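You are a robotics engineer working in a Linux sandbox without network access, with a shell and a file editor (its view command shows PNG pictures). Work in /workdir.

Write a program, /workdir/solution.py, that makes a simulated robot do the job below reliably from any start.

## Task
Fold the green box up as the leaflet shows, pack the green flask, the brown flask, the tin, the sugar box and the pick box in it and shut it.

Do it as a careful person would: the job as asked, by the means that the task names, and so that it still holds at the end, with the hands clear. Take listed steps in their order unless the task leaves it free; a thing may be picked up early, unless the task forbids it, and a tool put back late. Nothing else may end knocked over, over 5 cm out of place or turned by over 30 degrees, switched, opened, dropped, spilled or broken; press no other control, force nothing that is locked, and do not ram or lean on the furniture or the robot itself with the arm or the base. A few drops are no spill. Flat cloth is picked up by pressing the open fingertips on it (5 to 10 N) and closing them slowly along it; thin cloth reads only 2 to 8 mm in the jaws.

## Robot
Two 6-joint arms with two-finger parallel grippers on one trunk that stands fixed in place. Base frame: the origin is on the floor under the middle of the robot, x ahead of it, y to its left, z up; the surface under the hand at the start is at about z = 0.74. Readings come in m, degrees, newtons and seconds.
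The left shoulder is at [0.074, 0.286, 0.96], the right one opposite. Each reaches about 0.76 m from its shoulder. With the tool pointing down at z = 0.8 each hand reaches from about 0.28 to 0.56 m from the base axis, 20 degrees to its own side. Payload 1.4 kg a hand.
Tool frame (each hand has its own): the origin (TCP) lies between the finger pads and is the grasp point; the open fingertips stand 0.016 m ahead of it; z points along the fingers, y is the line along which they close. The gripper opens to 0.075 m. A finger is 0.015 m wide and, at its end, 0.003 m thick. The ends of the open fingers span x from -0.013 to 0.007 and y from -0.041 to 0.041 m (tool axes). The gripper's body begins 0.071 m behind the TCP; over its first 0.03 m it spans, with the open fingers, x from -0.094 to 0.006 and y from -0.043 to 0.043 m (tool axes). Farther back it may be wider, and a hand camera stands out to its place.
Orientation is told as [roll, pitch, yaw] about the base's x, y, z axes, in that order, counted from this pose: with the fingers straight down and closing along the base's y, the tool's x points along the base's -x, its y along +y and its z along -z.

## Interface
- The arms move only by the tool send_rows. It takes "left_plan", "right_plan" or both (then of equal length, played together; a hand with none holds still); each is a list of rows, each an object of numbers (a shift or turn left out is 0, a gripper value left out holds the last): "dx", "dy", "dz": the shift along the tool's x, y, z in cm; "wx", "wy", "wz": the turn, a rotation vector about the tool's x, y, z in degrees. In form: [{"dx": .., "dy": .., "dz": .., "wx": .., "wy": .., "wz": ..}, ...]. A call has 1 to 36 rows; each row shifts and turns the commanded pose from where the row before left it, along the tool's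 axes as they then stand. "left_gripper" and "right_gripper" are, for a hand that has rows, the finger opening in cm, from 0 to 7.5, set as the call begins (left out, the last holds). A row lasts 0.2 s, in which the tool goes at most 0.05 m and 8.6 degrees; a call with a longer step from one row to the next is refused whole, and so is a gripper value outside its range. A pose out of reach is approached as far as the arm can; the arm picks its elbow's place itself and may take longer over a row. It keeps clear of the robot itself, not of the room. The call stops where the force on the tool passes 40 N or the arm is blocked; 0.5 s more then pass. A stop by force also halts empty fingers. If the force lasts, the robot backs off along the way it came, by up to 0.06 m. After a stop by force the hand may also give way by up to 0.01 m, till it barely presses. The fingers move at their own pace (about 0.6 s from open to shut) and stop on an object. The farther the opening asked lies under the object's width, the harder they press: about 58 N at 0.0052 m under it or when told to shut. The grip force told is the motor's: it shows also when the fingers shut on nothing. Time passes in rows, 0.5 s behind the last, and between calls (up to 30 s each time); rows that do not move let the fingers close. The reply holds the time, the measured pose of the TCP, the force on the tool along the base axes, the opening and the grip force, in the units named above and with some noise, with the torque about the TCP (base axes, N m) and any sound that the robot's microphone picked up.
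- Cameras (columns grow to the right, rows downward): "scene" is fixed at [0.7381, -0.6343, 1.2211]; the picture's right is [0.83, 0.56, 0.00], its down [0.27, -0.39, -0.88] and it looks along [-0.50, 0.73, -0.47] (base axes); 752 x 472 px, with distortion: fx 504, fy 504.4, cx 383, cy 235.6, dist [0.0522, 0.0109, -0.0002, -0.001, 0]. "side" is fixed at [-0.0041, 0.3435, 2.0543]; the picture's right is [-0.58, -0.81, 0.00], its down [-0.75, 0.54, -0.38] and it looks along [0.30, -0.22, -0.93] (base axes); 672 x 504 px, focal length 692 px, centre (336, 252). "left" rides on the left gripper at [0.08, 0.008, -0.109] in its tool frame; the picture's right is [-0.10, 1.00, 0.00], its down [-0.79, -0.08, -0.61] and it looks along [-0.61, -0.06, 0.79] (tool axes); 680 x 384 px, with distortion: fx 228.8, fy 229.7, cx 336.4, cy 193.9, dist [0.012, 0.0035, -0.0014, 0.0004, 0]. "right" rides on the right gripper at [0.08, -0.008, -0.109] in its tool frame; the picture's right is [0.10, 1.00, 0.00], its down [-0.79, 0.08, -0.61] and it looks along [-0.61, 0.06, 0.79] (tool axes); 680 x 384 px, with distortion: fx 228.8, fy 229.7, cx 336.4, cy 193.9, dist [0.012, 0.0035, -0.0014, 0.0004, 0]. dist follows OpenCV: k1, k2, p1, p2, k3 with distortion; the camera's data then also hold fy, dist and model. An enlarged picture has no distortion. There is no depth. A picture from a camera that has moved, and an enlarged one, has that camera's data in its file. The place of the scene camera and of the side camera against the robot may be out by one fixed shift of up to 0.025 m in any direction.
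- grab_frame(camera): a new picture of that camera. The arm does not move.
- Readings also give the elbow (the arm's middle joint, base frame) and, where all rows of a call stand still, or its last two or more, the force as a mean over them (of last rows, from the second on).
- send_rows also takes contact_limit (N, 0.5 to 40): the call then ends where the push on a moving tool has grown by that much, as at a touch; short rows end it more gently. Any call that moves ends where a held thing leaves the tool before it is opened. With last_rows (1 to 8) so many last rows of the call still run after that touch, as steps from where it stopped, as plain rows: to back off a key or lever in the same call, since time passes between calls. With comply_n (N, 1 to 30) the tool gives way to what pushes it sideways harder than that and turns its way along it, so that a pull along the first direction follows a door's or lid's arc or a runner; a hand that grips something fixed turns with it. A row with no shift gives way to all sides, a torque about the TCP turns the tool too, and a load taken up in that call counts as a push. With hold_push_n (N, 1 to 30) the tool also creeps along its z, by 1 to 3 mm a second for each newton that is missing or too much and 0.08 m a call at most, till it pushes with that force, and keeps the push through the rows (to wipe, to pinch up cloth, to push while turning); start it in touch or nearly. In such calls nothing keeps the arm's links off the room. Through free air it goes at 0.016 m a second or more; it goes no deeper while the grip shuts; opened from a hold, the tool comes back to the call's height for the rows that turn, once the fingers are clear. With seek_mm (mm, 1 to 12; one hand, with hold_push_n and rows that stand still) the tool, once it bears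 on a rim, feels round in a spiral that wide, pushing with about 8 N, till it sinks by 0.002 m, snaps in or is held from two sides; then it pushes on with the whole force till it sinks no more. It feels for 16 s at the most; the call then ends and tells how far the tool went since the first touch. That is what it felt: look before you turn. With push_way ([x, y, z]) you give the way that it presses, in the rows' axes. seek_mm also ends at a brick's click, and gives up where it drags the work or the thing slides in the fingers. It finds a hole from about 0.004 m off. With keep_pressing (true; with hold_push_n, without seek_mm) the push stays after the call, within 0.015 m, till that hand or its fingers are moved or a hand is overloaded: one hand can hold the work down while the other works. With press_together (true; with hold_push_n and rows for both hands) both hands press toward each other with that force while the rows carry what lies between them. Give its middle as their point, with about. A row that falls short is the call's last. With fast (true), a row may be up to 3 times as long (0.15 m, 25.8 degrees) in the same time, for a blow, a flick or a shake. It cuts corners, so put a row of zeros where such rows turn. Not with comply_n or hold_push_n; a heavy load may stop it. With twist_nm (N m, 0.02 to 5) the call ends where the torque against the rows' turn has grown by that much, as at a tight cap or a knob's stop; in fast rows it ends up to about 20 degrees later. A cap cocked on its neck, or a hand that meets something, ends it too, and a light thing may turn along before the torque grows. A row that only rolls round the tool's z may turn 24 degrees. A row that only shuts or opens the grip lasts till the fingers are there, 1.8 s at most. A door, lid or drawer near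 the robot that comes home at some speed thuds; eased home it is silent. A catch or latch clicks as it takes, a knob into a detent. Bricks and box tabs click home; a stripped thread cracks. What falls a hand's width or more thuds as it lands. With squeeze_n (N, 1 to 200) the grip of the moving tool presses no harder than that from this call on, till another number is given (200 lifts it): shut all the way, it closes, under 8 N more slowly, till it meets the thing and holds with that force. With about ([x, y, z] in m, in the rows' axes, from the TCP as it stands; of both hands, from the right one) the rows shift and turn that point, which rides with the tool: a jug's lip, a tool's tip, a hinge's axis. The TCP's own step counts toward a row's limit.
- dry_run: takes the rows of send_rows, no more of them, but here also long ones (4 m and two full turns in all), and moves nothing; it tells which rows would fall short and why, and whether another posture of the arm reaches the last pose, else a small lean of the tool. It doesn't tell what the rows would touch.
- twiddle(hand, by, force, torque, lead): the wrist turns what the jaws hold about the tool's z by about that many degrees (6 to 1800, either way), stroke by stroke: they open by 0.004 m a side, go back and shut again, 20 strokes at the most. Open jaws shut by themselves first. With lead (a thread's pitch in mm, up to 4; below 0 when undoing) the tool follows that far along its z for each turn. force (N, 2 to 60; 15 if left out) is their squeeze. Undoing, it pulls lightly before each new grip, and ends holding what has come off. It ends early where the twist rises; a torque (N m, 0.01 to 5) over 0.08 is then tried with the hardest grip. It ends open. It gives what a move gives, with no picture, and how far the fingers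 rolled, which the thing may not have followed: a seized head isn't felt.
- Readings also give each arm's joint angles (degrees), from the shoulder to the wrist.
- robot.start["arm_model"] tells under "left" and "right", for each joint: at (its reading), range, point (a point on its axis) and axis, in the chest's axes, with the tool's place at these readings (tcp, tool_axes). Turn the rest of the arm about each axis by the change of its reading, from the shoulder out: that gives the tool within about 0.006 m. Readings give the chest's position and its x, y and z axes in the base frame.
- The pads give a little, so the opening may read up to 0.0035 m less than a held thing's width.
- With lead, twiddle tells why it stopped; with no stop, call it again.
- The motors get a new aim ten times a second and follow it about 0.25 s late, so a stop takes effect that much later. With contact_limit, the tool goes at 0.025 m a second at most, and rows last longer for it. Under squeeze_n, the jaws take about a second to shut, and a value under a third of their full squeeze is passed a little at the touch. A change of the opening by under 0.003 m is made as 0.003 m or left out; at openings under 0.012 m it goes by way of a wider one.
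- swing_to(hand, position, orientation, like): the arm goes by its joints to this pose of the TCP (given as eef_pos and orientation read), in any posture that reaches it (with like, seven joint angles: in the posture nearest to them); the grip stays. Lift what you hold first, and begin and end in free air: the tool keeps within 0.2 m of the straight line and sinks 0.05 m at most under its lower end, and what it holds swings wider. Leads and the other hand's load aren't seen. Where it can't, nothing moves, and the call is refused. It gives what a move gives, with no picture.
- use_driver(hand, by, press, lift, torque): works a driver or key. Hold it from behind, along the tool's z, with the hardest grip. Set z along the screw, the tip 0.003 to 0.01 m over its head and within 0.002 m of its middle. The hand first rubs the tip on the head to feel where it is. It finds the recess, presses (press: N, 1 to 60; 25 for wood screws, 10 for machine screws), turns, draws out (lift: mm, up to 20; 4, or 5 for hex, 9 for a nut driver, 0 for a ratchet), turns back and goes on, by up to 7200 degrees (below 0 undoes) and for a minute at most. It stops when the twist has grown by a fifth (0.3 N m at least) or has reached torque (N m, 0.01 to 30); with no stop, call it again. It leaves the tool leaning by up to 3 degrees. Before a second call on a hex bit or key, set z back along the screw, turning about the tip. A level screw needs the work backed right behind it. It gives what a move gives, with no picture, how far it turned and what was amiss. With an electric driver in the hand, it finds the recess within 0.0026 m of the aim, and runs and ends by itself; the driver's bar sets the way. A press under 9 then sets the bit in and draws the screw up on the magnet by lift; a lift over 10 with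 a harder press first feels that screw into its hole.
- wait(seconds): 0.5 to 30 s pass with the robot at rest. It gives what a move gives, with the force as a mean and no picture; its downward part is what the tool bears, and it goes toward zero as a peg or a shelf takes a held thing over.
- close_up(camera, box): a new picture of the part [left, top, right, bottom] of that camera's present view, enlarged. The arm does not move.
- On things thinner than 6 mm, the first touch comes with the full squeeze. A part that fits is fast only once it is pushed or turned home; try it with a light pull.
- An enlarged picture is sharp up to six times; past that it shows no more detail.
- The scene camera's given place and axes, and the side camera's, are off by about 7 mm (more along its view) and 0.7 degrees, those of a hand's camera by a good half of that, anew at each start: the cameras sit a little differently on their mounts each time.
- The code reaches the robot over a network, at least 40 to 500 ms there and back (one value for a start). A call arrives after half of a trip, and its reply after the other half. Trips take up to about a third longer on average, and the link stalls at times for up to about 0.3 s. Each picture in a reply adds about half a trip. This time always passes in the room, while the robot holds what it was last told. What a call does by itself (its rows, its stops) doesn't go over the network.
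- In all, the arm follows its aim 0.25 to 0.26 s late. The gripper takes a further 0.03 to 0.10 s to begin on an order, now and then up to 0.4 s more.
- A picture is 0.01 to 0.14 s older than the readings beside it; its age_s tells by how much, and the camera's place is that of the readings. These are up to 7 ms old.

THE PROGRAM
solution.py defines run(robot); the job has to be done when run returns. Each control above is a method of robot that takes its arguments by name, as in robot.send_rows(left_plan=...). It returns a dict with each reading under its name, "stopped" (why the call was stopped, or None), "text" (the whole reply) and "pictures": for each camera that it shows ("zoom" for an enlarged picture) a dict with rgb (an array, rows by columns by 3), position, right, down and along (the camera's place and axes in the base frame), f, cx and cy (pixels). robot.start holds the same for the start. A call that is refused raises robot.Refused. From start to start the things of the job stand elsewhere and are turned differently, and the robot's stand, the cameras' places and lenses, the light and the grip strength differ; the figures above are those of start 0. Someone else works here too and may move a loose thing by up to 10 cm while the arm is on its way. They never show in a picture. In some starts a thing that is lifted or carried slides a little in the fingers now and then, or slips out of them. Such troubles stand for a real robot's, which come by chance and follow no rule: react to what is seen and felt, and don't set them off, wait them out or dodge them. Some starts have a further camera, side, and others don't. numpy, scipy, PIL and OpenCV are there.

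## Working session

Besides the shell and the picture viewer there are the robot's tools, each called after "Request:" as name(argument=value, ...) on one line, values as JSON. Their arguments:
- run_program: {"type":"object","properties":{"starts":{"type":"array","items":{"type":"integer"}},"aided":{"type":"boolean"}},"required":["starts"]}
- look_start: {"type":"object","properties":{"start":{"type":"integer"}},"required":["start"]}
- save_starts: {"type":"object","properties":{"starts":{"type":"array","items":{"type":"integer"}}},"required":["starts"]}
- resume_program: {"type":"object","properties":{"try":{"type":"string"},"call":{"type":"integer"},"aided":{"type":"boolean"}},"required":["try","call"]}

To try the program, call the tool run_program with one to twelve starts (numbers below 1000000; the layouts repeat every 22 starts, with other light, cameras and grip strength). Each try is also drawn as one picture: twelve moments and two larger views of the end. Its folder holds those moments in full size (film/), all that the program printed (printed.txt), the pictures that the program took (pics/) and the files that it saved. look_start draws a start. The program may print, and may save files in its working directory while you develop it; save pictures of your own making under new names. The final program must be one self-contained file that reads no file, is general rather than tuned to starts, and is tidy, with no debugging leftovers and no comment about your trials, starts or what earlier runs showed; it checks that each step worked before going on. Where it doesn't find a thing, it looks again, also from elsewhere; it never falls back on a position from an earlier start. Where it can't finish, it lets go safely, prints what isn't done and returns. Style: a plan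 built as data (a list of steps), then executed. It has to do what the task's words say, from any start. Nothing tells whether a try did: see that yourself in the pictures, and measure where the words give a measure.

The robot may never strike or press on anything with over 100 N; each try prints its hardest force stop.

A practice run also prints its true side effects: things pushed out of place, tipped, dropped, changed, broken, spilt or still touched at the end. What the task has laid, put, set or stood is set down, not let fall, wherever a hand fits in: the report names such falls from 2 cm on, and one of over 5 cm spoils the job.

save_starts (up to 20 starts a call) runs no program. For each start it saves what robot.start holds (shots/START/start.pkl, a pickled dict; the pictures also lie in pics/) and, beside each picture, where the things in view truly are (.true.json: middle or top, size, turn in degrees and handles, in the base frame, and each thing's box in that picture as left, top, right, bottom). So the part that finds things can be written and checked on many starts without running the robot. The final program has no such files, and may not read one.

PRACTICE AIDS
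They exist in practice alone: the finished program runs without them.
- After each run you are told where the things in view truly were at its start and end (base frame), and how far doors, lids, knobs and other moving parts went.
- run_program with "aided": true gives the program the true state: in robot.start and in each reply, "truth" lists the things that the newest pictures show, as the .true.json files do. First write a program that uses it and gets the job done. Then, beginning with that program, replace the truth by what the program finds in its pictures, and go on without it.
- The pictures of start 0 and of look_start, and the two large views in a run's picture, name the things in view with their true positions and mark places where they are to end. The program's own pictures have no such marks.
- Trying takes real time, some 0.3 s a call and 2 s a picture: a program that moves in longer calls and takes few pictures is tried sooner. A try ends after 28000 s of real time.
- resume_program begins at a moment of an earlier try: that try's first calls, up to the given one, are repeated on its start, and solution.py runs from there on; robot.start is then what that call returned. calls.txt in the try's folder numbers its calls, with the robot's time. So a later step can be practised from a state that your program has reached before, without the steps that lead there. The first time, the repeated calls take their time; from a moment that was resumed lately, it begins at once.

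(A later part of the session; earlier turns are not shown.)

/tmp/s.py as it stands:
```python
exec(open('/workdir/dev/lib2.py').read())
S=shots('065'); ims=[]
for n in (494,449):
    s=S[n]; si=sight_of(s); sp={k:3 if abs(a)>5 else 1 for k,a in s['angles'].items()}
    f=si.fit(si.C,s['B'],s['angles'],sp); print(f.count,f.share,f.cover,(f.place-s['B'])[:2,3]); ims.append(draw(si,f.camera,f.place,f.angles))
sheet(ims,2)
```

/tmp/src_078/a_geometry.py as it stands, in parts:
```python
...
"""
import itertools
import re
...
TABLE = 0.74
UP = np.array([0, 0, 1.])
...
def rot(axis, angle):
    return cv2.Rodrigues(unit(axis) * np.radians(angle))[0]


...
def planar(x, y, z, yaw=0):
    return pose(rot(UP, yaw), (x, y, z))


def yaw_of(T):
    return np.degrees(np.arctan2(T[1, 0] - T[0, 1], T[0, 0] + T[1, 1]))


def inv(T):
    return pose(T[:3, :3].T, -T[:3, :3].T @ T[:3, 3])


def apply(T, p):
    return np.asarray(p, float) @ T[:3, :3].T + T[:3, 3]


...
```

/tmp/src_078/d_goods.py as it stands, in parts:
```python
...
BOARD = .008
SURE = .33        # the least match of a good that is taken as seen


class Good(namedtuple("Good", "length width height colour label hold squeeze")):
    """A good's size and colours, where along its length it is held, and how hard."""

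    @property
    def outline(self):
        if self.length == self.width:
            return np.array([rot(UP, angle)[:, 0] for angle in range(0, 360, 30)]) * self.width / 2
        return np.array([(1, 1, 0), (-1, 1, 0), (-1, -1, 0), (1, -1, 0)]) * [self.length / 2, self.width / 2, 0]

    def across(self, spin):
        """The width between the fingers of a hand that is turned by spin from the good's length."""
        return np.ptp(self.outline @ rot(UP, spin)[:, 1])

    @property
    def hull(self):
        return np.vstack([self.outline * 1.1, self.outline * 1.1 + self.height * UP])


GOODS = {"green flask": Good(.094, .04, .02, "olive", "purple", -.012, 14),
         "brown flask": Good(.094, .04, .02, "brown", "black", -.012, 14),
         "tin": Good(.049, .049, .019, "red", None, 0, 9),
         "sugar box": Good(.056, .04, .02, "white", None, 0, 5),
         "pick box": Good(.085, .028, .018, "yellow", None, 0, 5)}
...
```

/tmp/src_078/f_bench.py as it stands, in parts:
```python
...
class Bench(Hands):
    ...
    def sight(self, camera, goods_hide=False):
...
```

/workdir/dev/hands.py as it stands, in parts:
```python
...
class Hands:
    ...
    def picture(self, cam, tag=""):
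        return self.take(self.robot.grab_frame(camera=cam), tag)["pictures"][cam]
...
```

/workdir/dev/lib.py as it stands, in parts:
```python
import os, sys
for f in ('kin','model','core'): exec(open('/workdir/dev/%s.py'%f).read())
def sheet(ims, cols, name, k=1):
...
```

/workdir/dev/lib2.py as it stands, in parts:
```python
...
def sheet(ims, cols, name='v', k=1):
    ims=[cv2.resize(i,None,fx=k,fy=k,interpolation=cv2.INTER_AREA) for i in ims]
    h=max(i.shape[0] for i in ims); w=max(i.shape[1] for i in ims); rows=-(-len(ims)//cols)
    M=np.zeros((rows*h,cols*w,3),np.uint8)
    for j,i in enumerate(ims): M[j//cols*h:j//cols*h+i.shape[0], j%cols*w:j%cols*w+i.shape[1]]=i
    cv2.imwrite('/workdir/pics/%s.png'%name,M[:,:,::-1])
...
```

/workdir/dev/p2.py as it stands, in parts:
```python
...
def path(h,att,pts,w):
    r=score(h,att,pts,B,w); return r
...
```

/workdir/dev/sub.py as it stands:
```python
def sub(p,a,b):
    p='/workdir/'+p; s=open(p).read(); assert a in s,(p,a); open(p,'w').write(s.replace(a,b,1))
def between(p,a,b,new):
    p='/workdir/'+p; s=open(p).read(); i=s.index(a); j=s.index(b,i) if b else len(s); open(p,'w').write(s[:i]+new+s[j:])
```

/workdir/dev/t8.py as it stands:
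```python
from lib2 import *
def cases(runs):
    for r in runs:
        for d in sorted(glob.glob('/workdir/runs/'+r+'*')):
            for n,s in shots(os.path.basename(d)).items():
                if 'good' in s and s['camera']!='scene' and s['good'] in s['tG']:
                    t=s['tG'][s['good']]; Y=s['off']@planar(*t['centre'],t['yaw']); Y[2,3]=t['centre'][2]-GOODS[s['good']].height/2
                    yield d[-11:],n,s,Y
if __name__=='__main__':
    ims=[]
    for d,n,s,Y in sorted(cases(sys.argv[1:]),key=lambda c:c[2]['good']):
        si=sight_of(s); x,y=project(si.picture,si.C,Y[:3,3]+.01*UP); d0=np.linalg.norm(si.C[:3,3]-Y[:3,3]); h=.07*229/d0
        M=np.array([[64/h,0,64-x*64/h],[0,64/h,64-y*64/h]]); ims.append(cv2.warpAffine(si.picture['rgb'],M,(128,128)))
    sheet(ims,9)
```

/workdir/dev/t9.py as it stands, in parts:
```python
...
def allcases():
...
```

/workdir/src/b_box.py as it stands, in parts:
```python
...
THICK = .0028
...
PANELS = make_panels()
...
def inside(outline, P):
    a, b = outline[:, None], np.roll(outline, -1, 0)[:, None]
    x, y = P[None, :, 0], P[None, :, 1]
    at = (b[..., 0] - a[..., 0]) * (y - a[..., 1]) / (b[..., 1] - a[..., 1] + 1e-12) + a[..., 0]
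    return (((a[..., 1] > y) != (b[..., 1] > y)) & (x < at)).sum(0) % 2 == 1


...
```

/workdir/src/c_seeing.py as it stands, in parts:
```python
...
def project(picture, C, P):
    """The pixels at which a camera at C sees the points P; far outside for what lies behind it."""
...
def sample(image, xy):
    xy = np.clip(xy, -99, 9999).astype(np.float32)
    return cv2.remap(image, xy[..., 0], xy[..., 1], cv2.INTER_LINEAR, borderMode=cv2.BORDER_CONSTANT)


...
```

```bash
cd /workdir && python - <<'E'
import sys; sys.path.insert(0,'dev')
from sub import *
between('src/d_goods.py','GOODS = {',None,'''GOODS = {"green flask": Good(.094, .04, .02, "olive", "purple", -.012, 24),
         "brown flask": Good(.094, .04, .02, "brown", "plain", -.012, 24),
         "tin": Good(.049, .049, .019, "red", None, 0, 12),
         "sugar box": Good(.056, .04, .02, "white", None, 0, 6),
         "pick box": Good(.085, .028, .018, "yellow", None, 0, 6)}
CELL = .002       # the grid on which goods are sought


def colour_maps(rgb):
    """For each colour of the goods and their board, how much each pixel has it, from 0 to 1."""
    f = cv2.GaussianBlur(rgb.astype(np.float32), (0, 0), .6) + 1
    grey = f[(f.min(2) > .8 * f.max(2)) & (f.max(2) > 70) & (f.max(2) < 245)]
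    f /= np.median(grey, 0) if len(grey) else 150
    hue, strength, light = cv2.split(cv2.cvtColor(f, cv2.COLOR_RGB2HSV))

    def over(x, low, high):
        return np.clip((x - low) / (high - low), 0, 1)

    def tone(low, high, least):
        beyond = np.abs((hue - (low + high) / 2 + 180) % 360 - 180) - (high - low) / 2
        return over(beyond, 2.5, -2.5) * over(strength, least - .06, least + .06)

    pale = cv2.morphologyEx(f.min(2), cv2.MORPH_CLOSE, np.ones((5, 5), np.uint8))
    around = np.maximum(cv2.medianBlur(np.clip(f.min(2) * 100, 0, 255).astype(np.uint8), 121) / np.float32(100), .9)
    return {"red": tone(-20, 14, .2) * over(light, .6, .9), "brown": tone(10, 26, .3) * over(light, .4, .6),
            "tan": tone(26, 37, .25), "yellow": tone(38, 60, .22) * over(light, .8, 1.1),
            "olive": tone(50, 95, .24) * over(light, 1.55, 1.35), "purple": tone(250, 350, .15), "plain": over(strength, .4, .28),
            "white": over(strength, .25, .17) * over(pale / around, 1.05, 1.3)}


def good_parts(good, yaw):
    """Kernels that average over the body of a good that is turned by yaw, a band round it, its label and its cap."""
    x, y, _ = np.moveaxis(grid(31) @ rot(UP, yaw), -1, 0)

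    def beyond(low, high, half):
        return np.maximum(np.abs(x - (low + high) / 2) - (high - low) / 2, np.abs(y) - half)

    if good.label:
        trunk = beyond(-.047, .019, .02)
        body, outside = np.maximum(trunk, -beyond(-.037, .009, .013)), np.minimum(trunk, beyond(0, .047, .008))
    elif good.length == good.width:
        body = outside = np.hypot(x, y) - good.width / 2
    else:
        body = outside = beyond(-good.length / 2, good.length / 2, good.width / 2)
    parts = body, np.abs(outside - .0065) - .0035, beyond(-.034, .006, .011), beyond(.03, .047, .007)
    parts = [np.clip(.5 - part / CELL, 0, 1).astype(np.float32) for part in parts]
    return [part / part.sum() for part in parts]


def grid(half):
    return np.stack(np.meshgrid(*[np.arange(-half, half + 1)] * 2, [0], indexing="ij"), -1)[:, :, 0] * CELL


def find_goods(sight, near, span, B):
    """The pose of each good that shows within span of a place, and how well it matches (1 at best)."""
    colours, eye, found = colour_maps(sight.picture["rgb"]), sight.C[:3, 3], {}
    cells = grid(int(span / CELL) + 31) + [near[0], near[1], TABLE + BOARD / 2]
    middle, top = (project(sight.picture, sight.C, cells + z * UP) for z in (.01, .018))
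    on_table = (cells[..., 0] < FARTHEST)[31:-31, 31:-31]

    def mean(image, kernel):
        return cv2.filter2D(image, -1, kernel)[31:-31, 31:-31]

    for name, good in GOODS.items():
        own, face, label, cap, tan = (sample(colours[colour] * sight.open, xy) for colour, xy in (
            (good.colour, middle), (good.colour, top), (good.label or "tan", top), ("brown", middle), ("tan", middle)))

        def match(yaw):
            body, band, on_label, on_cap = good_parts(good, yaw)
            score = mean(face if good.label else own, body) - .8 * mean(own, band)
            if good.label:
                score = score * (.5 + .45 * mean(label, on_label) + .25 * mean(cap, on_cap))
            return score * on_table

        yaws = np.arange(0, 360 if good.label else 1 if good.length == good.width else 180, 12)
        yaws = max(yaws, key=lambda yaw: match(yaw).max()) + np.arange(-12, 13, 3)
        scores = np.array([match(yaw) for yaw in yaws])
        if scores.max() <= SURE:
            continue
        best = np.argwhere(scores > scores.max() - .03)
        best = best[np.abs(best - np.unravel_index(scores.argmax(), scores.shape))[:, 1:].max(1) < 5]
        yaw, (i, j) = yaws[best[:, 0]].mean() * (good.length != good.width), best[:, 1:].T
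        ray = cells[i + 31, j + 31].mean(0) + .01 * UP - eye
        base = TABLE + BOARD * (mean(tan, good_parts(good, yaw)[1])[i, j].mean() > .2)
        if inside(PANELS["base"].outline, apply(inv(B), [eye + ray]))[0]:
            base = TABLE + THICK
        at = eye + ray * (base + good.height / 2 - eye[2]) / ray[2]
        found[name] = planar(at[0], at[1], base, yaw), scores.max()
    return found

''')
sub('src/d_goods.py','SURE = .33        # the least match of a good that is taken as seen','SURE = .33        # the least match of a good that is taken as seen\nFARTHEST = .74    # the x beyond which no hand gets at a good')
E
cat > dev/t10.py <<'E'
from t9 import *
import t8, lib2
lib2.SURE=0
def one(c):
    tag,si,n,Y,B=c; t=time.time(); F=find_goods(si,Y[:2,3]+[.03,-.02],.12,B); t=time.time()-t; X,score=F[n]; D=inv(Y)@X; g=GOODS[n]; turn=360 if g.label else 1 if n=='tin' else 180
    e=np.r_[(X-Y)[:3,3]*1000,(yaw_of(D)+turn/2)%turn-turn/2]
    xy=project(si.picture,si.C,apply(X,g.hull*[1.15,1.25,1])); cv2.fillConvexPoly(si.open,cv2.convexHull(np.round(xy).astype(np.int32)),0)
    Z,false=find_goods(si,Y[:2,3],.25,B).get(n,(X,0))
    return tag,n,score,false,e,t,Z[:2,3]
if __name__=='__main__':
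    from multiprocessing import Pool
    R=Pool(2).map(one,list(allcases()))
    for n in GOODS:
        r=[x for x in R if x[1]==n]; E=np.array([x[4] for x in r])
        print('%-12s'%n,'true',np.sort([x[2] for x in r])[[0,1,2,len(r)//2]].round(2),'false',np.sort([x[3] for x in r])[[len(r)//2,-3,-2,-1]].round(2),'rms',np.sqrt((E**2).mean(0)).round(1),'t %.2f'%np.mean([x[5] for x in r]))
    for x in R:
        if x[2]<.42 or x[3]>.3 or np.abs(x[4]).max()>10: print(x[0],x[1],'%.2f %.2f'%x[2:4],x[4].round(),x[6].round(2))
E
export OMP_NUM_THREADS=1 OPENBLAS_NUM_THREADS=1; cd dev; time python t10.py
```

```text
green flask  true [0.55 0.57 0.61 0.76] false [0.02 0.11 0.14 0.15] rms [3.5 3.9 0.1 1.8] t 0.92
brown flask  true [0.36 0.37 0.51 0.73] false [0.19 0.41 0.43 0.48] rms [ 3.1  6.   0.1 43.7] t 0.91
tin          true [0.63 0.67 0.71 0.91] false [0.   0.05 0.08 0.26] rms [6.2 7.1 1.8 0.2] t 0.91
sugar box    true [0.65 0.66 0.7  0.93] false [0.58 0.75 0.76 0.79] rms [4.5 4.7 0.1 2.6] t 0.90
pick box     true [0.74 0.79 0.8  0.95] false [0.06 0.14 0.17 0.54] rms [4.1 4.9 0.1 1.6] t 0.90
078_start10:496 sugar box 0.95 0.38 [-0. 12.  0.  0.] [0.27 0.03]
078_start10:508 sugar box 0.70 0.53 [ 7.  2.  0. -0.] [0.58 0.03]
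078_start10:523 sugar box 0.98 0.76 [ 3.  1. -0. -0.] [0.6  0.39]
078_start10:568 brown flask 0.72 0.43 [-1.  7. -0.  1.] [0.16 0.03]
078_start10:574 sugar box 0.98 0.60 [-3. -1. -0. -1.] [0.6 0.3]
/078_start4:513 sugar box 0.88 0.42 [-1. -1.  0. -1.] [ 0.5  -0.36]
/078_start4:524 sugar box 0.65 0.75 [4. 5. 0. 2.] [ 0.57 -0.  ]
/078_start4:540 sugar box 0.99 0.38 [ 1.  2. -0.  0.] [0.61 0.39]
/078_start4:587 brown flask 0.88 0.39 [-1.  1. -0. -1.] [0.16 0.27]
/078_start4:593 sugar box 0.98 0.32 [-3.  1. -0. -1.] [0.54 0.15]
/065_start0:389 brown flask 0.87 0.48 [2. 0. 0. 1.] [ 0.15 -0.27]
/065_start0:476 sugar box 0.95 0.69 [2. 1. 0. 1.] [ 0.75 -0.2 ]
/065_start0:487 sugar box 0.66 0.70 [7. 3. 0. 0.] [0.58 0.04]
s0 sugar box 0.89 0.68 [ 8. -1.  0.  2.] [ 0.75 -0.19]
s1 sugar box 0.77 0.58 [ 7.  8.  0. -2.] [ 0.56 -0.06]
s2 brown flask 0.63 0.41 [-2. -6.  0.  1.] [ 0.18 -0.48]
s3 brown flask 0.36 0.21 [  7. -10.   0.  93.] [ 0.35 -0.13]
s3 tin 0.71 0.26 [24. 30. -8. -0.] [ 0.56 -0.13]
s3 pick box 0.79 0.17 [ 7. 18.  0. -1.] [ 0.43 -0.11]
s4 sugar box 0.97 0.51 [5. 7. 0. 3.] [ 0.28 -0.05]
s5 sugar box 0.93 0.58 [ 6. -2.  0.  2.] [ 0.39 -0.21]
s6 brown flask 0.37 0.20 [ -1.  20.   0. 177.] [ 0.53 -0.03]
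s8 sugar box 0.96 0.57 [4. 6. 0. 7.] [ 0.51 -0.12]
s9 sugar box 0.92 0.69 [6. 2. 0. 1.] [ 0.38 -0.21]
s10 sugar box 0.99 0.54 [ 2. -1.  0. -4.] [ 0.2  -0.04]
s11 sugar box 0.92 0.79 [0. 3. 0. 4.] [ 0.52 -0.05]
s13 brown flask 0.51 0.41 [-1. -2.  0. -2.] [ 0.23 -0.5 ]
s14 sugar box 0.96 0.65 [7. 1. 0. 2.] [ 0.49 -0.19]
s14 pick box 0.96 0.54 [3. 1. 0. 3.] [ 0.4  -0.29]
s15 sugar box 0.78 0.75 [ 4.  8.  0. -1.] [ 0.45 -0.15]
s17 sugar box 0.98 0.53 [ 2. -2.  0. -1.] [ 0.56 -0.17]
s18 sugar box 0.92 0.53 [5. 9. 0. 3.] [ 0.6  -0.13]
s19 sugar box 0.90 0.66 [5. 0. 0. 5.] [ 0.35 -0.21]
real	3m51.225s
user	7m22.021s
sys	0m3.175s
```

```bash
cd /workdir && cat > dev/t11.py <<'E'
from t9 import *
want={'078_start10:508':(.58,.03),'078_start10:523':(.6,.39),'/078_start4:524':(.57,0),'/065_start0:476':(.75,-.2),'s1':(.56,-.06),'s5':(.39,-.21),'s9':(.38,-.21),'s11':(.52,-.05),'s14':(.49,-.19),'s15':(.45,-.15),'s10':(.2,-.04),'s19':(.35,-.21)}
ims=[]
for tag,si,n,Y,B in allcases():
    p=want.get(tag) if n=='sugar box' else Y[:2,3] if n=='brown flask' and tag in('s3','s6') else {'/065_start0:389':(.15,-.27),'s13':(.23,-.5)}.get(tag) if n=='brown flask' else None
    if p is None: continue
    xy=project(si.picture,si.C,grid(60)+[*p,.754]); m=colour_maps(si.picture['rgb'])[GOODS[n].colour]*si.open
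    ims+=[sample(si.picture['rgb'],xy),np.repeat((sample(m,xy)*255).astype(np.uint8)[...,None],3,2)]
sheet(ims,8,k=1.2)
E
cd dev; python t11.py
```

```text
(no output)
```

View /workdir/pics/v.png

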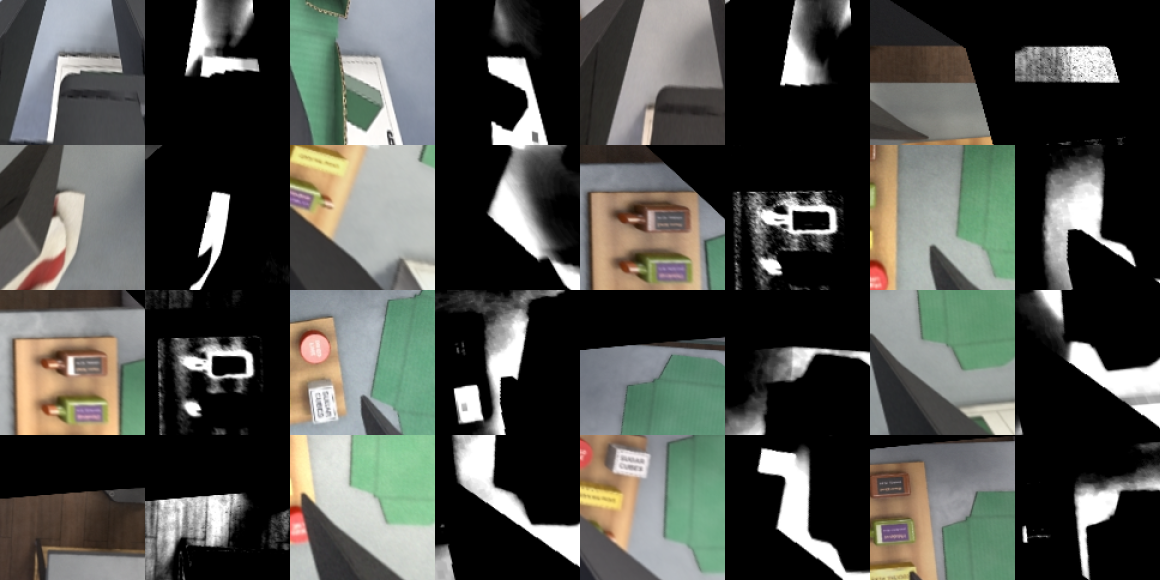

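```bash
cd /workdir && python - <<'E'
import sys; sys.path.insert(0,'dev')
from sub import *
between('src/d_goods.py','GOODS = {',None,'''GOODS = {"green flask": Good(.094, .04, .02, "olive", "purple", -.012, 24),
         "brown flask": Good(.094, .04, .02, "brown", "plain", -.012, 24),
         "tin": Good(.049, .049, .019, "red", "red", 0, 12),
         "sugar box": Good(.056, .04, .02, "white", "print", 0, 6),
         "pick box": Good(.085, .028, .018, "yellow", "yellow", 0, 6)}
CELL, HALF = .002, 30         # the grid on which goods are sought, and the cells that a good reaches from its middle


def grid(half):
    return np.stack(np.meshgrid(*[np.arange(-half, half + 1)] * 2, [0], indexing="ij"), -1)[:, :, 0] * CELL


def colour_maps(sight):
    """For each colour of the goods and their board, how much each pixel has it, from 0 to 1; the table counts as grey."""
    f = cv2.GaussianBlur(sight.picture["rgb"].astype(np.float32), (0, 0), .6) + 1
    table = project(sight.picture, sight.C, grid(40) * [3, 6, 0] + [.42, 0, TABLE])
    grey = sample(f * sight.open[..., None], table)
    grey = grey[(grey.min(2) > .75 * grey.max(2)) & (grey.max(2) > 60) & (grey.max(2) < 245)]
    f /= np.median(grey, 0) if len(grey) else 150
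    hue, strength, light = cv2.split(cv2.cvtColor(f, cv2.COLOR_RGB2HSV))

    def over(x, low, high):
        return np.clip((x - low) / (high - low), 0, 1)

    def tone(low, high, least):
        beyond = np.abs((hue - (low + high) / 2 + 180) % 360 - 180) - (high - low) / 2
        return over(beyond, 2.5, -2.5) * over(strength, least - .06, least + .06)

    pale = cv2.morphologyEx(f.min(2), cv2.MORPH_CLOSE, np.ones((5, 5), np.uint8))
    around = np.maximum(cv2.medianBlur(np.clip(f.min(2) * 100, 0, 255).astype(np.uint8), 121) / np.float32(100), .9)
    return {"red": tone(-20, 15, .2) * over(light, .55, .8), "copper": tone(10, 28, .3), "tan": tone(26, 38, .25),
            "brown": tone(10, 27, .3) * over(light, .4, .6) * over(light, 1.45, 1.15),
            "yellow": tone(39, 62, .22) * over(light, .7, 1), "olive": tone(50, 100, .24) * over(light, 1.55, 1.35),
            "purple": tone(250, 350, .15), "plain": over(strength, .4, .28),
            "white": over(strength, .27, .19) * over(pale / around, 1, 1.25),
            "print": np.maximum(over(cv2.blur(1 - f.min(2) / pale, (7, 7)), .025, .06), over(pale, 1.4, 1.6))}


@functools.lru_cache(None)
def good_parts(good, yaw):
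    """Kernels that average over the body of a good that is turned by yaw, a band round it, its label and its cap."""
    x, y, _ = np.moveaxis(grid(HALF) @ rot(UP, yaw), -1, 0)

    def beyond(low, high, half):
        return np.maximum(np.abs(x - (low + high) / 2) - (high - low) / 2, np.abs(y) - half)

    body = np.hypot(x, y) - good.width / 2 if good.round else beyond(-good.length / 2, good.length / 2, good.width / 2)
    outside, label = body, body + .006
    if good.flask:
        trunk, label = beyond(-.047, .019, .02), beyond(-.034, .006, .011)
        body, outside = np.maximum(trunk, -label + .002), np.minimum(trunk, beyond(0, .047, .008))
    parts = [np.clip(.5 - part / CELL, 0, 1) for part in (body, np.abs(outside - .0065) - .0035, label, beyond(.03, .047, .007))]
    return [(part / part.sum()).astype(np.float32) for part in parts]


def find_goods(sight, near, span, B):
    """The pose of each good that shows within span of a place, and how well it matches (1 at best)."""
    colours, eye, found = colour_maps(sight), sight.C[:3, 3], {}
    cells = grid(int(span / CELL) + HALF) + [near[0], near[1], TABLE + BOARD / 2]
    middle, top = (project(sight.picture, sight.C, cells + z * UP) for z in (.01, .018))
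    cells, hidden = cells[HALF:-HALF, HALF:-HALF], 1 - sample(sight.open, middle)
    within_reach = (cells[..., 0] > .2) & (cells[..., 0] < .72)

    def mean(image, kernel):
        return cv2.filter2D(image, -1, kernel)[HALF:-HALF, HALF:-HALF]

    for name, good in GOODS.items():
        own, face, label, cap, tan = (sample(colours[colour] * sight.open, xy) for colour, xy in (
            (good.colour, middle), (good.colour, top if good.flask else middle), (good.label, top), ("copper", middle), ("tan", middle)))

        def match(yaw):
            body, band, on_label, on_cap = good_parts(good, yaw)
            marks = .4 + .45 * mean(label, on_label) + .3 * mean(cap, on_cap) if good.flask else .25 + .75 * mean(label, on_label)
            return (mean(face, body) - mean(own + .7 * hidden, band)) * marks * within_reach

        yaws = np.arange(0, 360 if good.flask else 1 if good.round else 180, 12)
        yaws = max(yaws, key=lambda yaw: match(yaw).max()) + np.arange(-12, 13, 3) * (not good.round)
        scores = np.array([match(yaw) for yaw in yaws])
        if scores.max() <= SURE:
            continue
        best = np.argwhere(scores > scores.max() - .03)
        k, i, j = best[np.abs(best - np.unravel_index(scores.argmax(), scores.shape))[:, 1:].max(1) < 5].T
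        ray = cells[i, j].mean(0) + .01 * UP - eye
        base = TABLE + BOARD * (mean(tan, good_parts(good, yaws[k[0]])[1])[i, j].mean() > .2)
        if inside(PANELS["base"].outline, apply(inv(B), [eye + ray]))[0]:
            base = TABLE + THICK
        at = eye + ray * (base + good.height / 2 - eye[2]) / ray[2]
        found[name] = planar(at[0], at[1], base, yaws[k].mean()), scores.max()
    return found

''')
sub('src/d_goods.py','\nFARTHEST = .74    # the x beyond which no hand gets at a good','')
sub('src/d_goods.py','''    @property
    def outline(self):
        if self.length == self.width:''','''    @property
    def round(self):
        return self.length == self.width

    @property
    def flask(self):
        return self.hold != 0

    @property
    def outline(self):
        if self.round:''')
sub('src/a_geometry.py','import itertools','import functools\nimport itertools')
for f in ('t9','t10'): s=open('dev/%s.py'%f).read().replace('g.label','g.flask'); open('dev/%s.py'%f,'w').write(s)
sub('dev/t10.py','''    tag,si,n,Y,B=c; t=time.time(); F=''','''    tag,si,n,Y,B=c; keep=dict(GOODS); GOODS.clear(); GOODS[n]=keep[n]
    try: return two(*c)
    finally: GOODS.update(keep)
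def two(tag,si,n,Y,B):
    t=time.time(); F=''')
sub('dev/t10.py','x[2]<.42 or x[3]>.3 or np.abs(x[4]).max()>10','x[2]<.45 or x[3]>.3 or np.abs(x[4]).max()>10')
E
export OMP_NUM_THREADS=1 OPENBLAS_NUM_THREADS=1; cd dev; time python t10.py
```

```text
green flask  true [0.53 0.55 0.56 0.69] false [0.04 0.12 0.13 0.2 ] rms [3.4 4.  0.1 1.8] t 0.35
brown flask  true [0.24 0.27 0.3  0.58] false [0.14 0.22 0.23 0.25] rms [ 7.6 10.8  0.1 59.8] t 0.35
tin          true [0.5  0.61 0.68 0.88] false [0.   0.01 0.01 0.02] rms [3.9 3.6 0.3 0.2] t 0.13
sugar box    true [0.25 0.57 0.62 0.78] false [0.14 0.23 0.24 0.25] rms [4.  3.9 0.1 2.5] t 0.20
pick box     true [0.67 0.7  0.72 0.93] false [0.02 0.04 0.07 0.27] rms [3.7 2.4 0.1 1.7] t 0.20
078_start10:496 sugar box 0.85 0.16 [ 0. 11.  0.  0.] [ 0.37 -0.23]
078_start10:523 sugar box 0.25 0.18 [ 3.  1. -0.  1.] [0.6  0.39]
s0 brown flask 0.44 0.17 [  -2.   23.    0. -178.] [ 0.51 -0.21]
s2 brown flask 0.24 0.13 [-18.  -7.   0. -80.] [ 0.2  -0.46]
s3 brown flask 0.34 0.17 [  7. -11.   0.  93.] [ 0.56 -0.12]
s3 tin 0.61 0.02 [-11. -11.   0.  -0.] [ 0.61 -0.07]
s6 brown flask 0.27 0.13 [-18. -12.   0. -81.] [ 0.53 -0.04]
s12 brown flask 0.30 0.25 [ -5. -35.   0.  50.] [ 0.23 -0.5 ]
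s13 brown flask 0.33 0.14 [ -18.   15.    0. -139.] [ 0.26 -0.5 ]
real	0m57.074s
user	1m49.049s
sys	0m1.288s
```

```bash
cd /workdir && cat > dev/t11.py <<'E'
from t9 import *
ims=[]
for tag,si,n,Y,B in allcases():
    if n!='brown flask' or Y[2,3]<.746: continue
    f = cv2.GaussianBlur(si.picture["rgb"].astype(np.float32), (0, 0), .6) + 1
    grey = sample(f * si.open[..., None], project(si.picture, si.C, grid(40) * [3, 6, 0] + [.42, 0, TABLE]))
    grey = np.median(grey[(grey.min(2) > .75 * grey.max(2)) & (grey.max(2) > 60) & (grey.max(2) < 245)],0)
    X=planar(*Y[:3,3],yaw_of(Y)); P=apply(X,grid(30))+.012*UP; xy=project(si.picture,si.C,P); g=sample(f/grey.astype(np.float32),xy); hsv=cv2.cvtColor(g,cv2.COLOR_RGB2HSV); parts=good_parts(GOODS[n],0)
    print(tag[-8:],grey.round(),*[(np.percentile(hsv[p>0],(25,50,75),0).T*[[1],[100],[100]]).round().astype(int).tolist() for p in parts[:2]])
    if tag[0]=='s': ims+=[sample(si.picture['rgb'],xy),np.repeat((sample(colour_maps(si)['brown'],xy)*255).astype(np.uint8)[...,None],3,2)]
sheet(ims,8,k=2)
E
cd dev; python t11.py
```

```text
rt10:437 [145. 151. 162.] [[20, 22, 25], [49, 57, 67], [79, 98, 103]] [[28, 29, 30], [49, 50, 52], [110, 123, 132]]
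art4:451 [133. 133. 134.] [[18, 20, 24], [21, 41, 53], [63, 75, 95]] [[26, 27, 28], [38, 42, 46], [94, 119, 139]]
art0:389 [144. 146. 140.] [[20, 21, 23], [47, 58, 66], [72, 94, 99]] [[27, 29, 30], [51, 52, 53], [107, 118, 125]]
s0 [140. 143. 137.] [[18, 20, 21], [39, 49, 61], [70, 79, 88]] [[26, 27, 28], [47, 49, 51], [86, 97, 107]]
s2 [185. 183. 182.] [[19, 21, 23], [21, 35, 43], [73, 91, 99]] [[26, 27, 29], [40, 42, 44], [86, 103, 109]]
s3 [136. 141. 149.] [[17, 18, 20], [22, 32, 47], [73, 84, 99]] [[24, 26, 27], [39, 42, 52], [67, 101, 123]]
s5 [159. 167. 162.] [[19, 20, 22], [44, 50, 60], [71, 79, 85]] [[27, 28, 29], [47, 49, 51], [82, 93, 100]]
s6 [170. 175. 178.] [[19, 20, 22], [24, 37, 49], [73, 91, 104]] [[25, 27, 29], [42, 43, 46], [78, 107, 119]]
s12 [192. 193. 181.] [[15, 17, 20], [25, 38, 50], [81, 99, 115]] [[23, 24, 27], [36, 38, 41], [94, 126, 133]]
s13 [165. 167. 165.] [[18, 20, 22], [30, 44, 56], [71, 83, 99]] [[26, 27, 29], [39, 42, 45], [85, 116, 130]]
s14 [187. 192. 189.] [[18, 19, 20], [39, 47, 55], [73, 89, 98]] [[27, 28, 29], [44, 46, 48], [98, 108, 115]]
s17 [161. 163. 165.] [[17, 19, 20], [33, 51, 56], [90, 101, 108]] [[23, 27, 30], [6, 48, 60], [82, 102, 129]]
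s19 [132. 135. 140.] [[18, 19, 20], [42, 51, 56], [79, 90, 97]] [[26, 27, 29], [44, 47, 48], [99, 111, 118]]
```

View /workdir/pics/v.png

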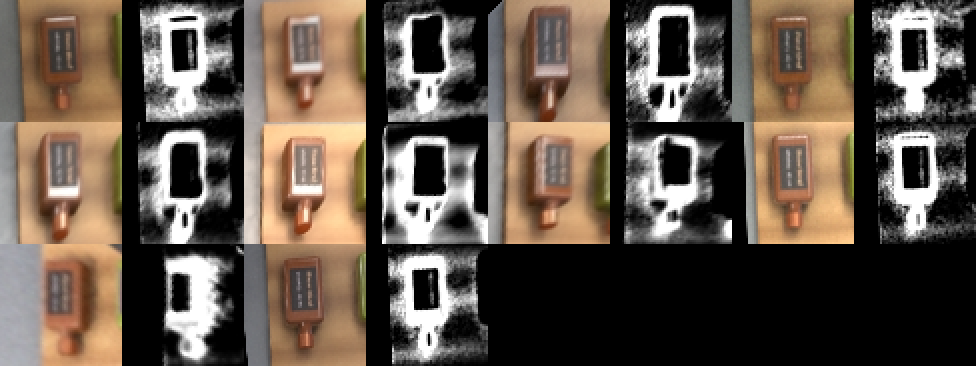

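```bash
cd /workdir && python - <<'E'
import sys; sys.path.insert(0,'dev')
from sub import *
between('src/d_goods.py','    f = cv2.GaussianBlur(sight.picture','    def over(x','''    rgb = cv2.GaussianBlur(sight.picture["rgb"].astype(np.float32), (0, 0), .6) + 1
    grey = sample(rgb * sight.open[..., None], project(sight.picture, sight.C, grid(40) * [3, 6, 0] + [.42, 0, TABLE]))
    grey = grey[(grey.min(2) > .75 * grey.max(2)) & (grey.max(2) > 60) & (grey.max(2) < 245)]
    f = rgb / (np.median(grey, 0) if len(grey) else 150)
    hue, strength, light = cv2.split(cv2.cvtColor(f, cv2.COLOR_RGB2HSV))
    wood = hue[(hue > 20) & (hue < 38) & (strength > .3) & (light > .95)]
    wood = np.median(wood) if len(wood) > 2500 else 32

''')
sub('src/d_goods.py','''"tan": tone(26, 38, .25),
            "brown": tone(10, 27, .3) * over(light, .4, .6) * over(light, 1.45, 1.15),''','''"tan": tone(wood - 5, 38, .25),
            "brown": tone(8, wood - 4.5, .22) * over(light, .4, .6),''')
sub('src/d_goods.py','over(pale, 1.4, 1.6))','over(rgb.min(2), 215, 235))')
E
export OMP_NUM_THREADS=1 OPENBLAS_NUM_THREADS=1; cd dev; python t10.py
```

```text
green flask  true [0.53 0.55 0.56 0.69] false [0.04 0.12 0.13 0.2 ] rms [3.4 4.  0.1 1.8] t 0.34
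brown flask  true [0.5  0.57 0.62 0.75] false [0.13 0.19 0.2  0.26] rms [2.5 4.9 0.1 1.6] t 0.34
tin          true [0.5  0.61 0.68 0.88] false [0.   0.01 0.01 0.02] rms [3.9 3.6 0.3 0.2] t 0.13
sugar box    true [0.63 0.63 0.64 0.82] false [0.14 0.29 0.41 0.55] rms [4.4 4.9 1.6 2.4] t 0.20
pick box     true [0.68 0.7  0.72 0.93] false [0.02 0.04 0.08 0.27] rms [3.7 2.4 0.1 1.7] t 0.20
078_start10:496 sugar box 0.86 0.16 [ 0. 11.  0.  1.] [ 0.37 -0.23]
078_start10:523 sugar box 0.95 0.55 [ 3.  1. -0.  1.] [0.6 0.4]
078_start10:574 sugar box 0.90 0.41 [-3.  0. -0.  1.] [0.61 0.3 ]
s3 brown flask 0.64 0.18 [  0. -12.   0.  -1.] [ 0.56 -0.12]
s3 tin 0.61 0.02 [-11. -11.   0.  -0.] [ 0.61 -0.07]
s6 brown flask 0.66 0.19 [ -1. -11.   0.  -1.] [ 0.53 -0.05]
s18 sugar box 0.78 0.17 [10. 17. -8.  2.] [ 0.36 -0.16]
```

```bash
cd /workdir && cat dev/mock.py && sed -n '/STEP 18/,/STEP 20/p' runs/078_start10/trace.txt | cut -c1-110 | head -48 | tail -36; grep -h "left the tool" runs/06[45]*/trace.txt | cut -c1-120
```

```text
"""Ideal robot and ideal eyes, to catch crashes and reach problems: mock.py starts..."""
import sys, os, glob, json, pickle, io, contextlib, time, traceback
ns={}; exec(compile(open('/workdir/solution.py').read(),'solution.py','exec'),ns); globals().update(ns)
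D='/tmp/mock%d'%os.getpid(); os.makedirs(D,exist_ok=True); os.chdir(D); VERB=os.environ.get('V')
class R:
    class Refused(Exception): pass
    def __init__(s,k):
        s.start=pickle.load(open('/workdir/shots/%d/start.pkl'%k,'rb')); s.cmd={h:read_pose(s.start,h) for h in HANDS}; s.r=dict(s.start); s.rows=0; s.low=(9,); s.T={}; s.margin=(99,'')
        for f in glob.glob('/workdir/shots/%d/pics/*.true.json'%k):
            for t in json.load(open(f))['things']: s.T[t['name']]=t
    def send_rows(s,**a):
        s.rows+=len(a.get('left_plan') or a['right_plan']); assert len(a.get('left_plan') or a['right_plan'])<=36
        for h in HANDS:
            for r in a.get(h+'_plan',[]):
                d=[r.get(x,0) for x in('dx','dy','dz','wx','wy','wz')]
                assert np.linalg.norm(d[:3])<=5 and np.linalg.norm(d[3:])<=8.6,d
                s.cmd[h]=nudge(s.cmd[h],np.r_[np.array(d[:3])/100,np.radians(d[3:])]); s.low=min(s.low,(round(s.cmd[h][0,3],3),h,[f.name for f in traceback.extract_stack() if f.name not in('go','work','travel','send','call','send_rows')][-2:])) if s.cmd[h][0,3]<s.low[0] else s.low
            T=fk(h,s.job.aim[h]); s.r[h+'_eef_pos']=list(T[:3,3]); s.r[h+'_orientation']=list(Rotation.from_matrix(T[:3,:3]@DOWN).as_euler('xyz',degrees=True))
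            if h+'_gripper' in a: s.r[h+'_gripper_width']=max(a[h+'_gripper']/100,.009*(a.get('squeeze_n') in (25,30)),.003*(a.get('squeeze_n')==45),s.job.span*(a.get('squeeze_n',99)<20) if hasattr(s.job,'span') else 0)
        return dict(s.r,pictures={},stopped=None,text='',heard='click' if a.get('squeeze_n')==25 else None)
    def swing_to(s,**a): return s.wait(0)
    def wait(s,seconds): return dict(s.r,pictures={},stopped=None,text='')
class M(ns['Rig']):
    def find_flat(s): b=s.robot.r.T['green box']; return planar(*b['centre'][:2],FLOOR,b['yaw']+180)
    def learn(s,h,T): s.travel(h,s.eased(h,T),0,.09); s.arm[h].seen.append(0)
    def look(s,h,changed=(),search=False): return True
    def mark(s,n): pass
    def spot(s,h,name,near,span):
        s.wanted=name; t=s.robot.r.T[name]; X=s.lying.get(name); X=planar(*t['centre'][:2],TABLE+BOARD,t['yaw']) if X is None else X
        X=s.B@s.intray[name] if name in s.intray else X
        return X if np.abs(X[:2,3]-near[:2]).max()<span+.01 else None
    lying={}; intray={}
    def lay(s,T): X=T@s.carried[2]; s.lying={**s.lying,s.carried[1]:planar(*X[:3,3],yaw_of(X))}; s.intray={**s.intray,**({s.carried[1]:inv(s.B)@s.lying[s.carried[1]]} if X[1,3]>.12 else {})}; super().lay(T)
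    def grasp_for(s,h,name,X,to):
        G,spin=super().grasp_for(h,name,X,to); s.span=GOODS[name].across(spin)
        if VERB: print(h[0],name[:5],spin,np.round(rotvec(attitude(spin).T@G[:3,:3]))[:2])
        return G,spin
    def __init__(s,robot):
        super().__init__(robot); robot.job=s
    def track(s,h,ways):
        rows=super().track(h,ways); Q=np.array([r[0] for r in rows]); m=np.minimum(Q-LIMITS[:,0],LIMITS[:,1]-Q); m[:,2]=Q[:,2]-14-10; r=s.robot.r
        if m.min()<r.margin[0]: r.margin=(round(m.min()),h,'J%d'%(m.min(0).argmin()+1),*[f.name for f in traceback.extract_stack() if f.name not in('go','work','travel','track','<dictcomp>')][-2:])
        return rows
ns['Rig']=M
for k in map(int,sys.argv[1:]):
    r=R(k); t0=time.time(); print(k,end=' '); buf=io.StringIO()
    with contextlib.redirect_stdout(buf): ns['run'](r)
    L=buf.getvalue().splitlines(); print(*dict.fromkeys(L[:-1]),L[-1][L[-1].index('calls'):][:9],'rows',r.rows,r.low,r.margin,'cpu %.0f'%(time.time()-t0),sep=' | ')
405 park L 189 127 199 e 2 3 0 F -0 -1 1 w0/44 box -3 0 -0   
406 take_up R -504 -147 52 e -2 4 -1 F 0 -0 -0 w64/0 box -3 0 -0   
407 spot SPOT right green flask 0.66 err -1 4 z0 yaw -1 [ 0.44  -0.246]
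408 take_up R -501 -152 38 e -2 2 -1 F 0 -0 0 w64/0 box -3 0 -0   
409 settle R -500 -154 38 e -1 0 -1 F -0 0 0 w64/0 box -3 0 -0   
410 take_up R -500 -152 12 e -1 2 -1 F 0 -0 0 w64/0 box -3 0 -0   
411 take_up R -500 -153 12 e -0 1 -2 F -0 0 1 w40/12 box -3 0 -0   
412 carry R -213 -23 66 e 3 4 -2 F -0 -1 1 w40/13 box -3 0 -0   
413 lay R -216 -21 31 e -0 6 -3 F -0 -1 2 w40/13 box -3 0 -0   
414 settle R -216 -29 32 e 0 -2 -2 F -0 0 -0 w40/13 box -3 0 -0   
415 settle R -215 -28 32 e 1 -1 -1 F -0 0 1 w40/13 box -3 0 -0   
416 lay R -218 -25 4 e -3 2 -1 F 0 -0 0 w40/13 box -3 0 -0   
417 lay R -211 -30 81 e 5 -3 6 F -1 0 0 w47/0 box -3 0 -0   
418 park R -563 -49 210 e -0 2 1 F 0 -0 -1 w47/0 box -3 0 -0   
419 take_up L -216 -25 45 e -0 2 -1 F 0 -0 0 w64/0 box -3 0 -0   
420 spot SPOT left green flask 0.69 err 2 4 z0 yaw -1 [0.356 0.042]
421 take_up L -217 -23 29 e 3 1 -2 F -0 0 1 w64/0 box -3 0 -0   
422 settle L -219 -24 30 e 0 0 -1 F -0 0 0 w64/0 box -3 0 -0   
423 take_up L -219 -23 3 e 1 1 -2 F -0 0 1 w64/0 box -3 0 -0   
424 take_up L -219 -23 3 e 1 1 -3 F 0 0 1 w40/15 box -3 0 -0   
425 carry L 67 -11 91 e 2 -0 -2 F -1 0 3 w40/15 box -3 0 -0   
426 pack LOOK n65 s0.98 c0.97 k1 B 387 264 79 box -6 1 -0  
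427 carry L 65 -12 91 e 0 -1 -2 F -0 0 2 w40/15 box -6 1 -0   
428 lay L 65 -10 37 e 0 1 -2 F -0 0 1 w40/14 box -6 1 -0   
429 lay L 66 -10 8 e 1 1 -3 F -0 0 1 w40/15 box -6 1 -0   
430 lay L 67 -17 85 e 2 -6 4 F -0 0 -1 w47/0 box -6 1 -0   
431 survey L 67 -16 221 e 2 -5 1 F -0 1 1 w47/0 box -6 1 -0   
432 survey L 1 29 209 e 1 -1 -1 F -0 0 0 w0/43 box -6 1 -0   
433 survey LOOK n184 s0.95 c0.88 k1 B 385 261 79 box -2 -1 0  
434 spot SPOT left green flask 0.58 err 2 2 z0 yaw -2 [0.398 0.326]
434 mark CK 19
434 run STEP 19 pack the brown flask
435 spot SPOT scene brown flask 0.51 err -39 1 z0 yaw -1 CRUTCH [ 0.511 -0.232]
436 take_up R -472 -221 52 e -1 2 -2 F 0 -0 -1 w64/0 box -2 -1 0   
437 spot SPOT right brown flask 0.78 err -2 4 z0 yaw -0 [ 0.515 -0.229]
438 take_up R -468 -227 37 e -1 -1 -1 F 1 -0 -3 w64/0 box -2 -1 0   
435 carry L -219 -15 94 e -250 19 1 F - w21/0 box -3 1 -1   stopped in row 8 (left hand): the held thing left the tool; 
464 carry R -326 -144 73 e -112 -129 4 F - w15/0 box -2 -0 -1   stopped in row 12 (right hand): the held thing left the 
```

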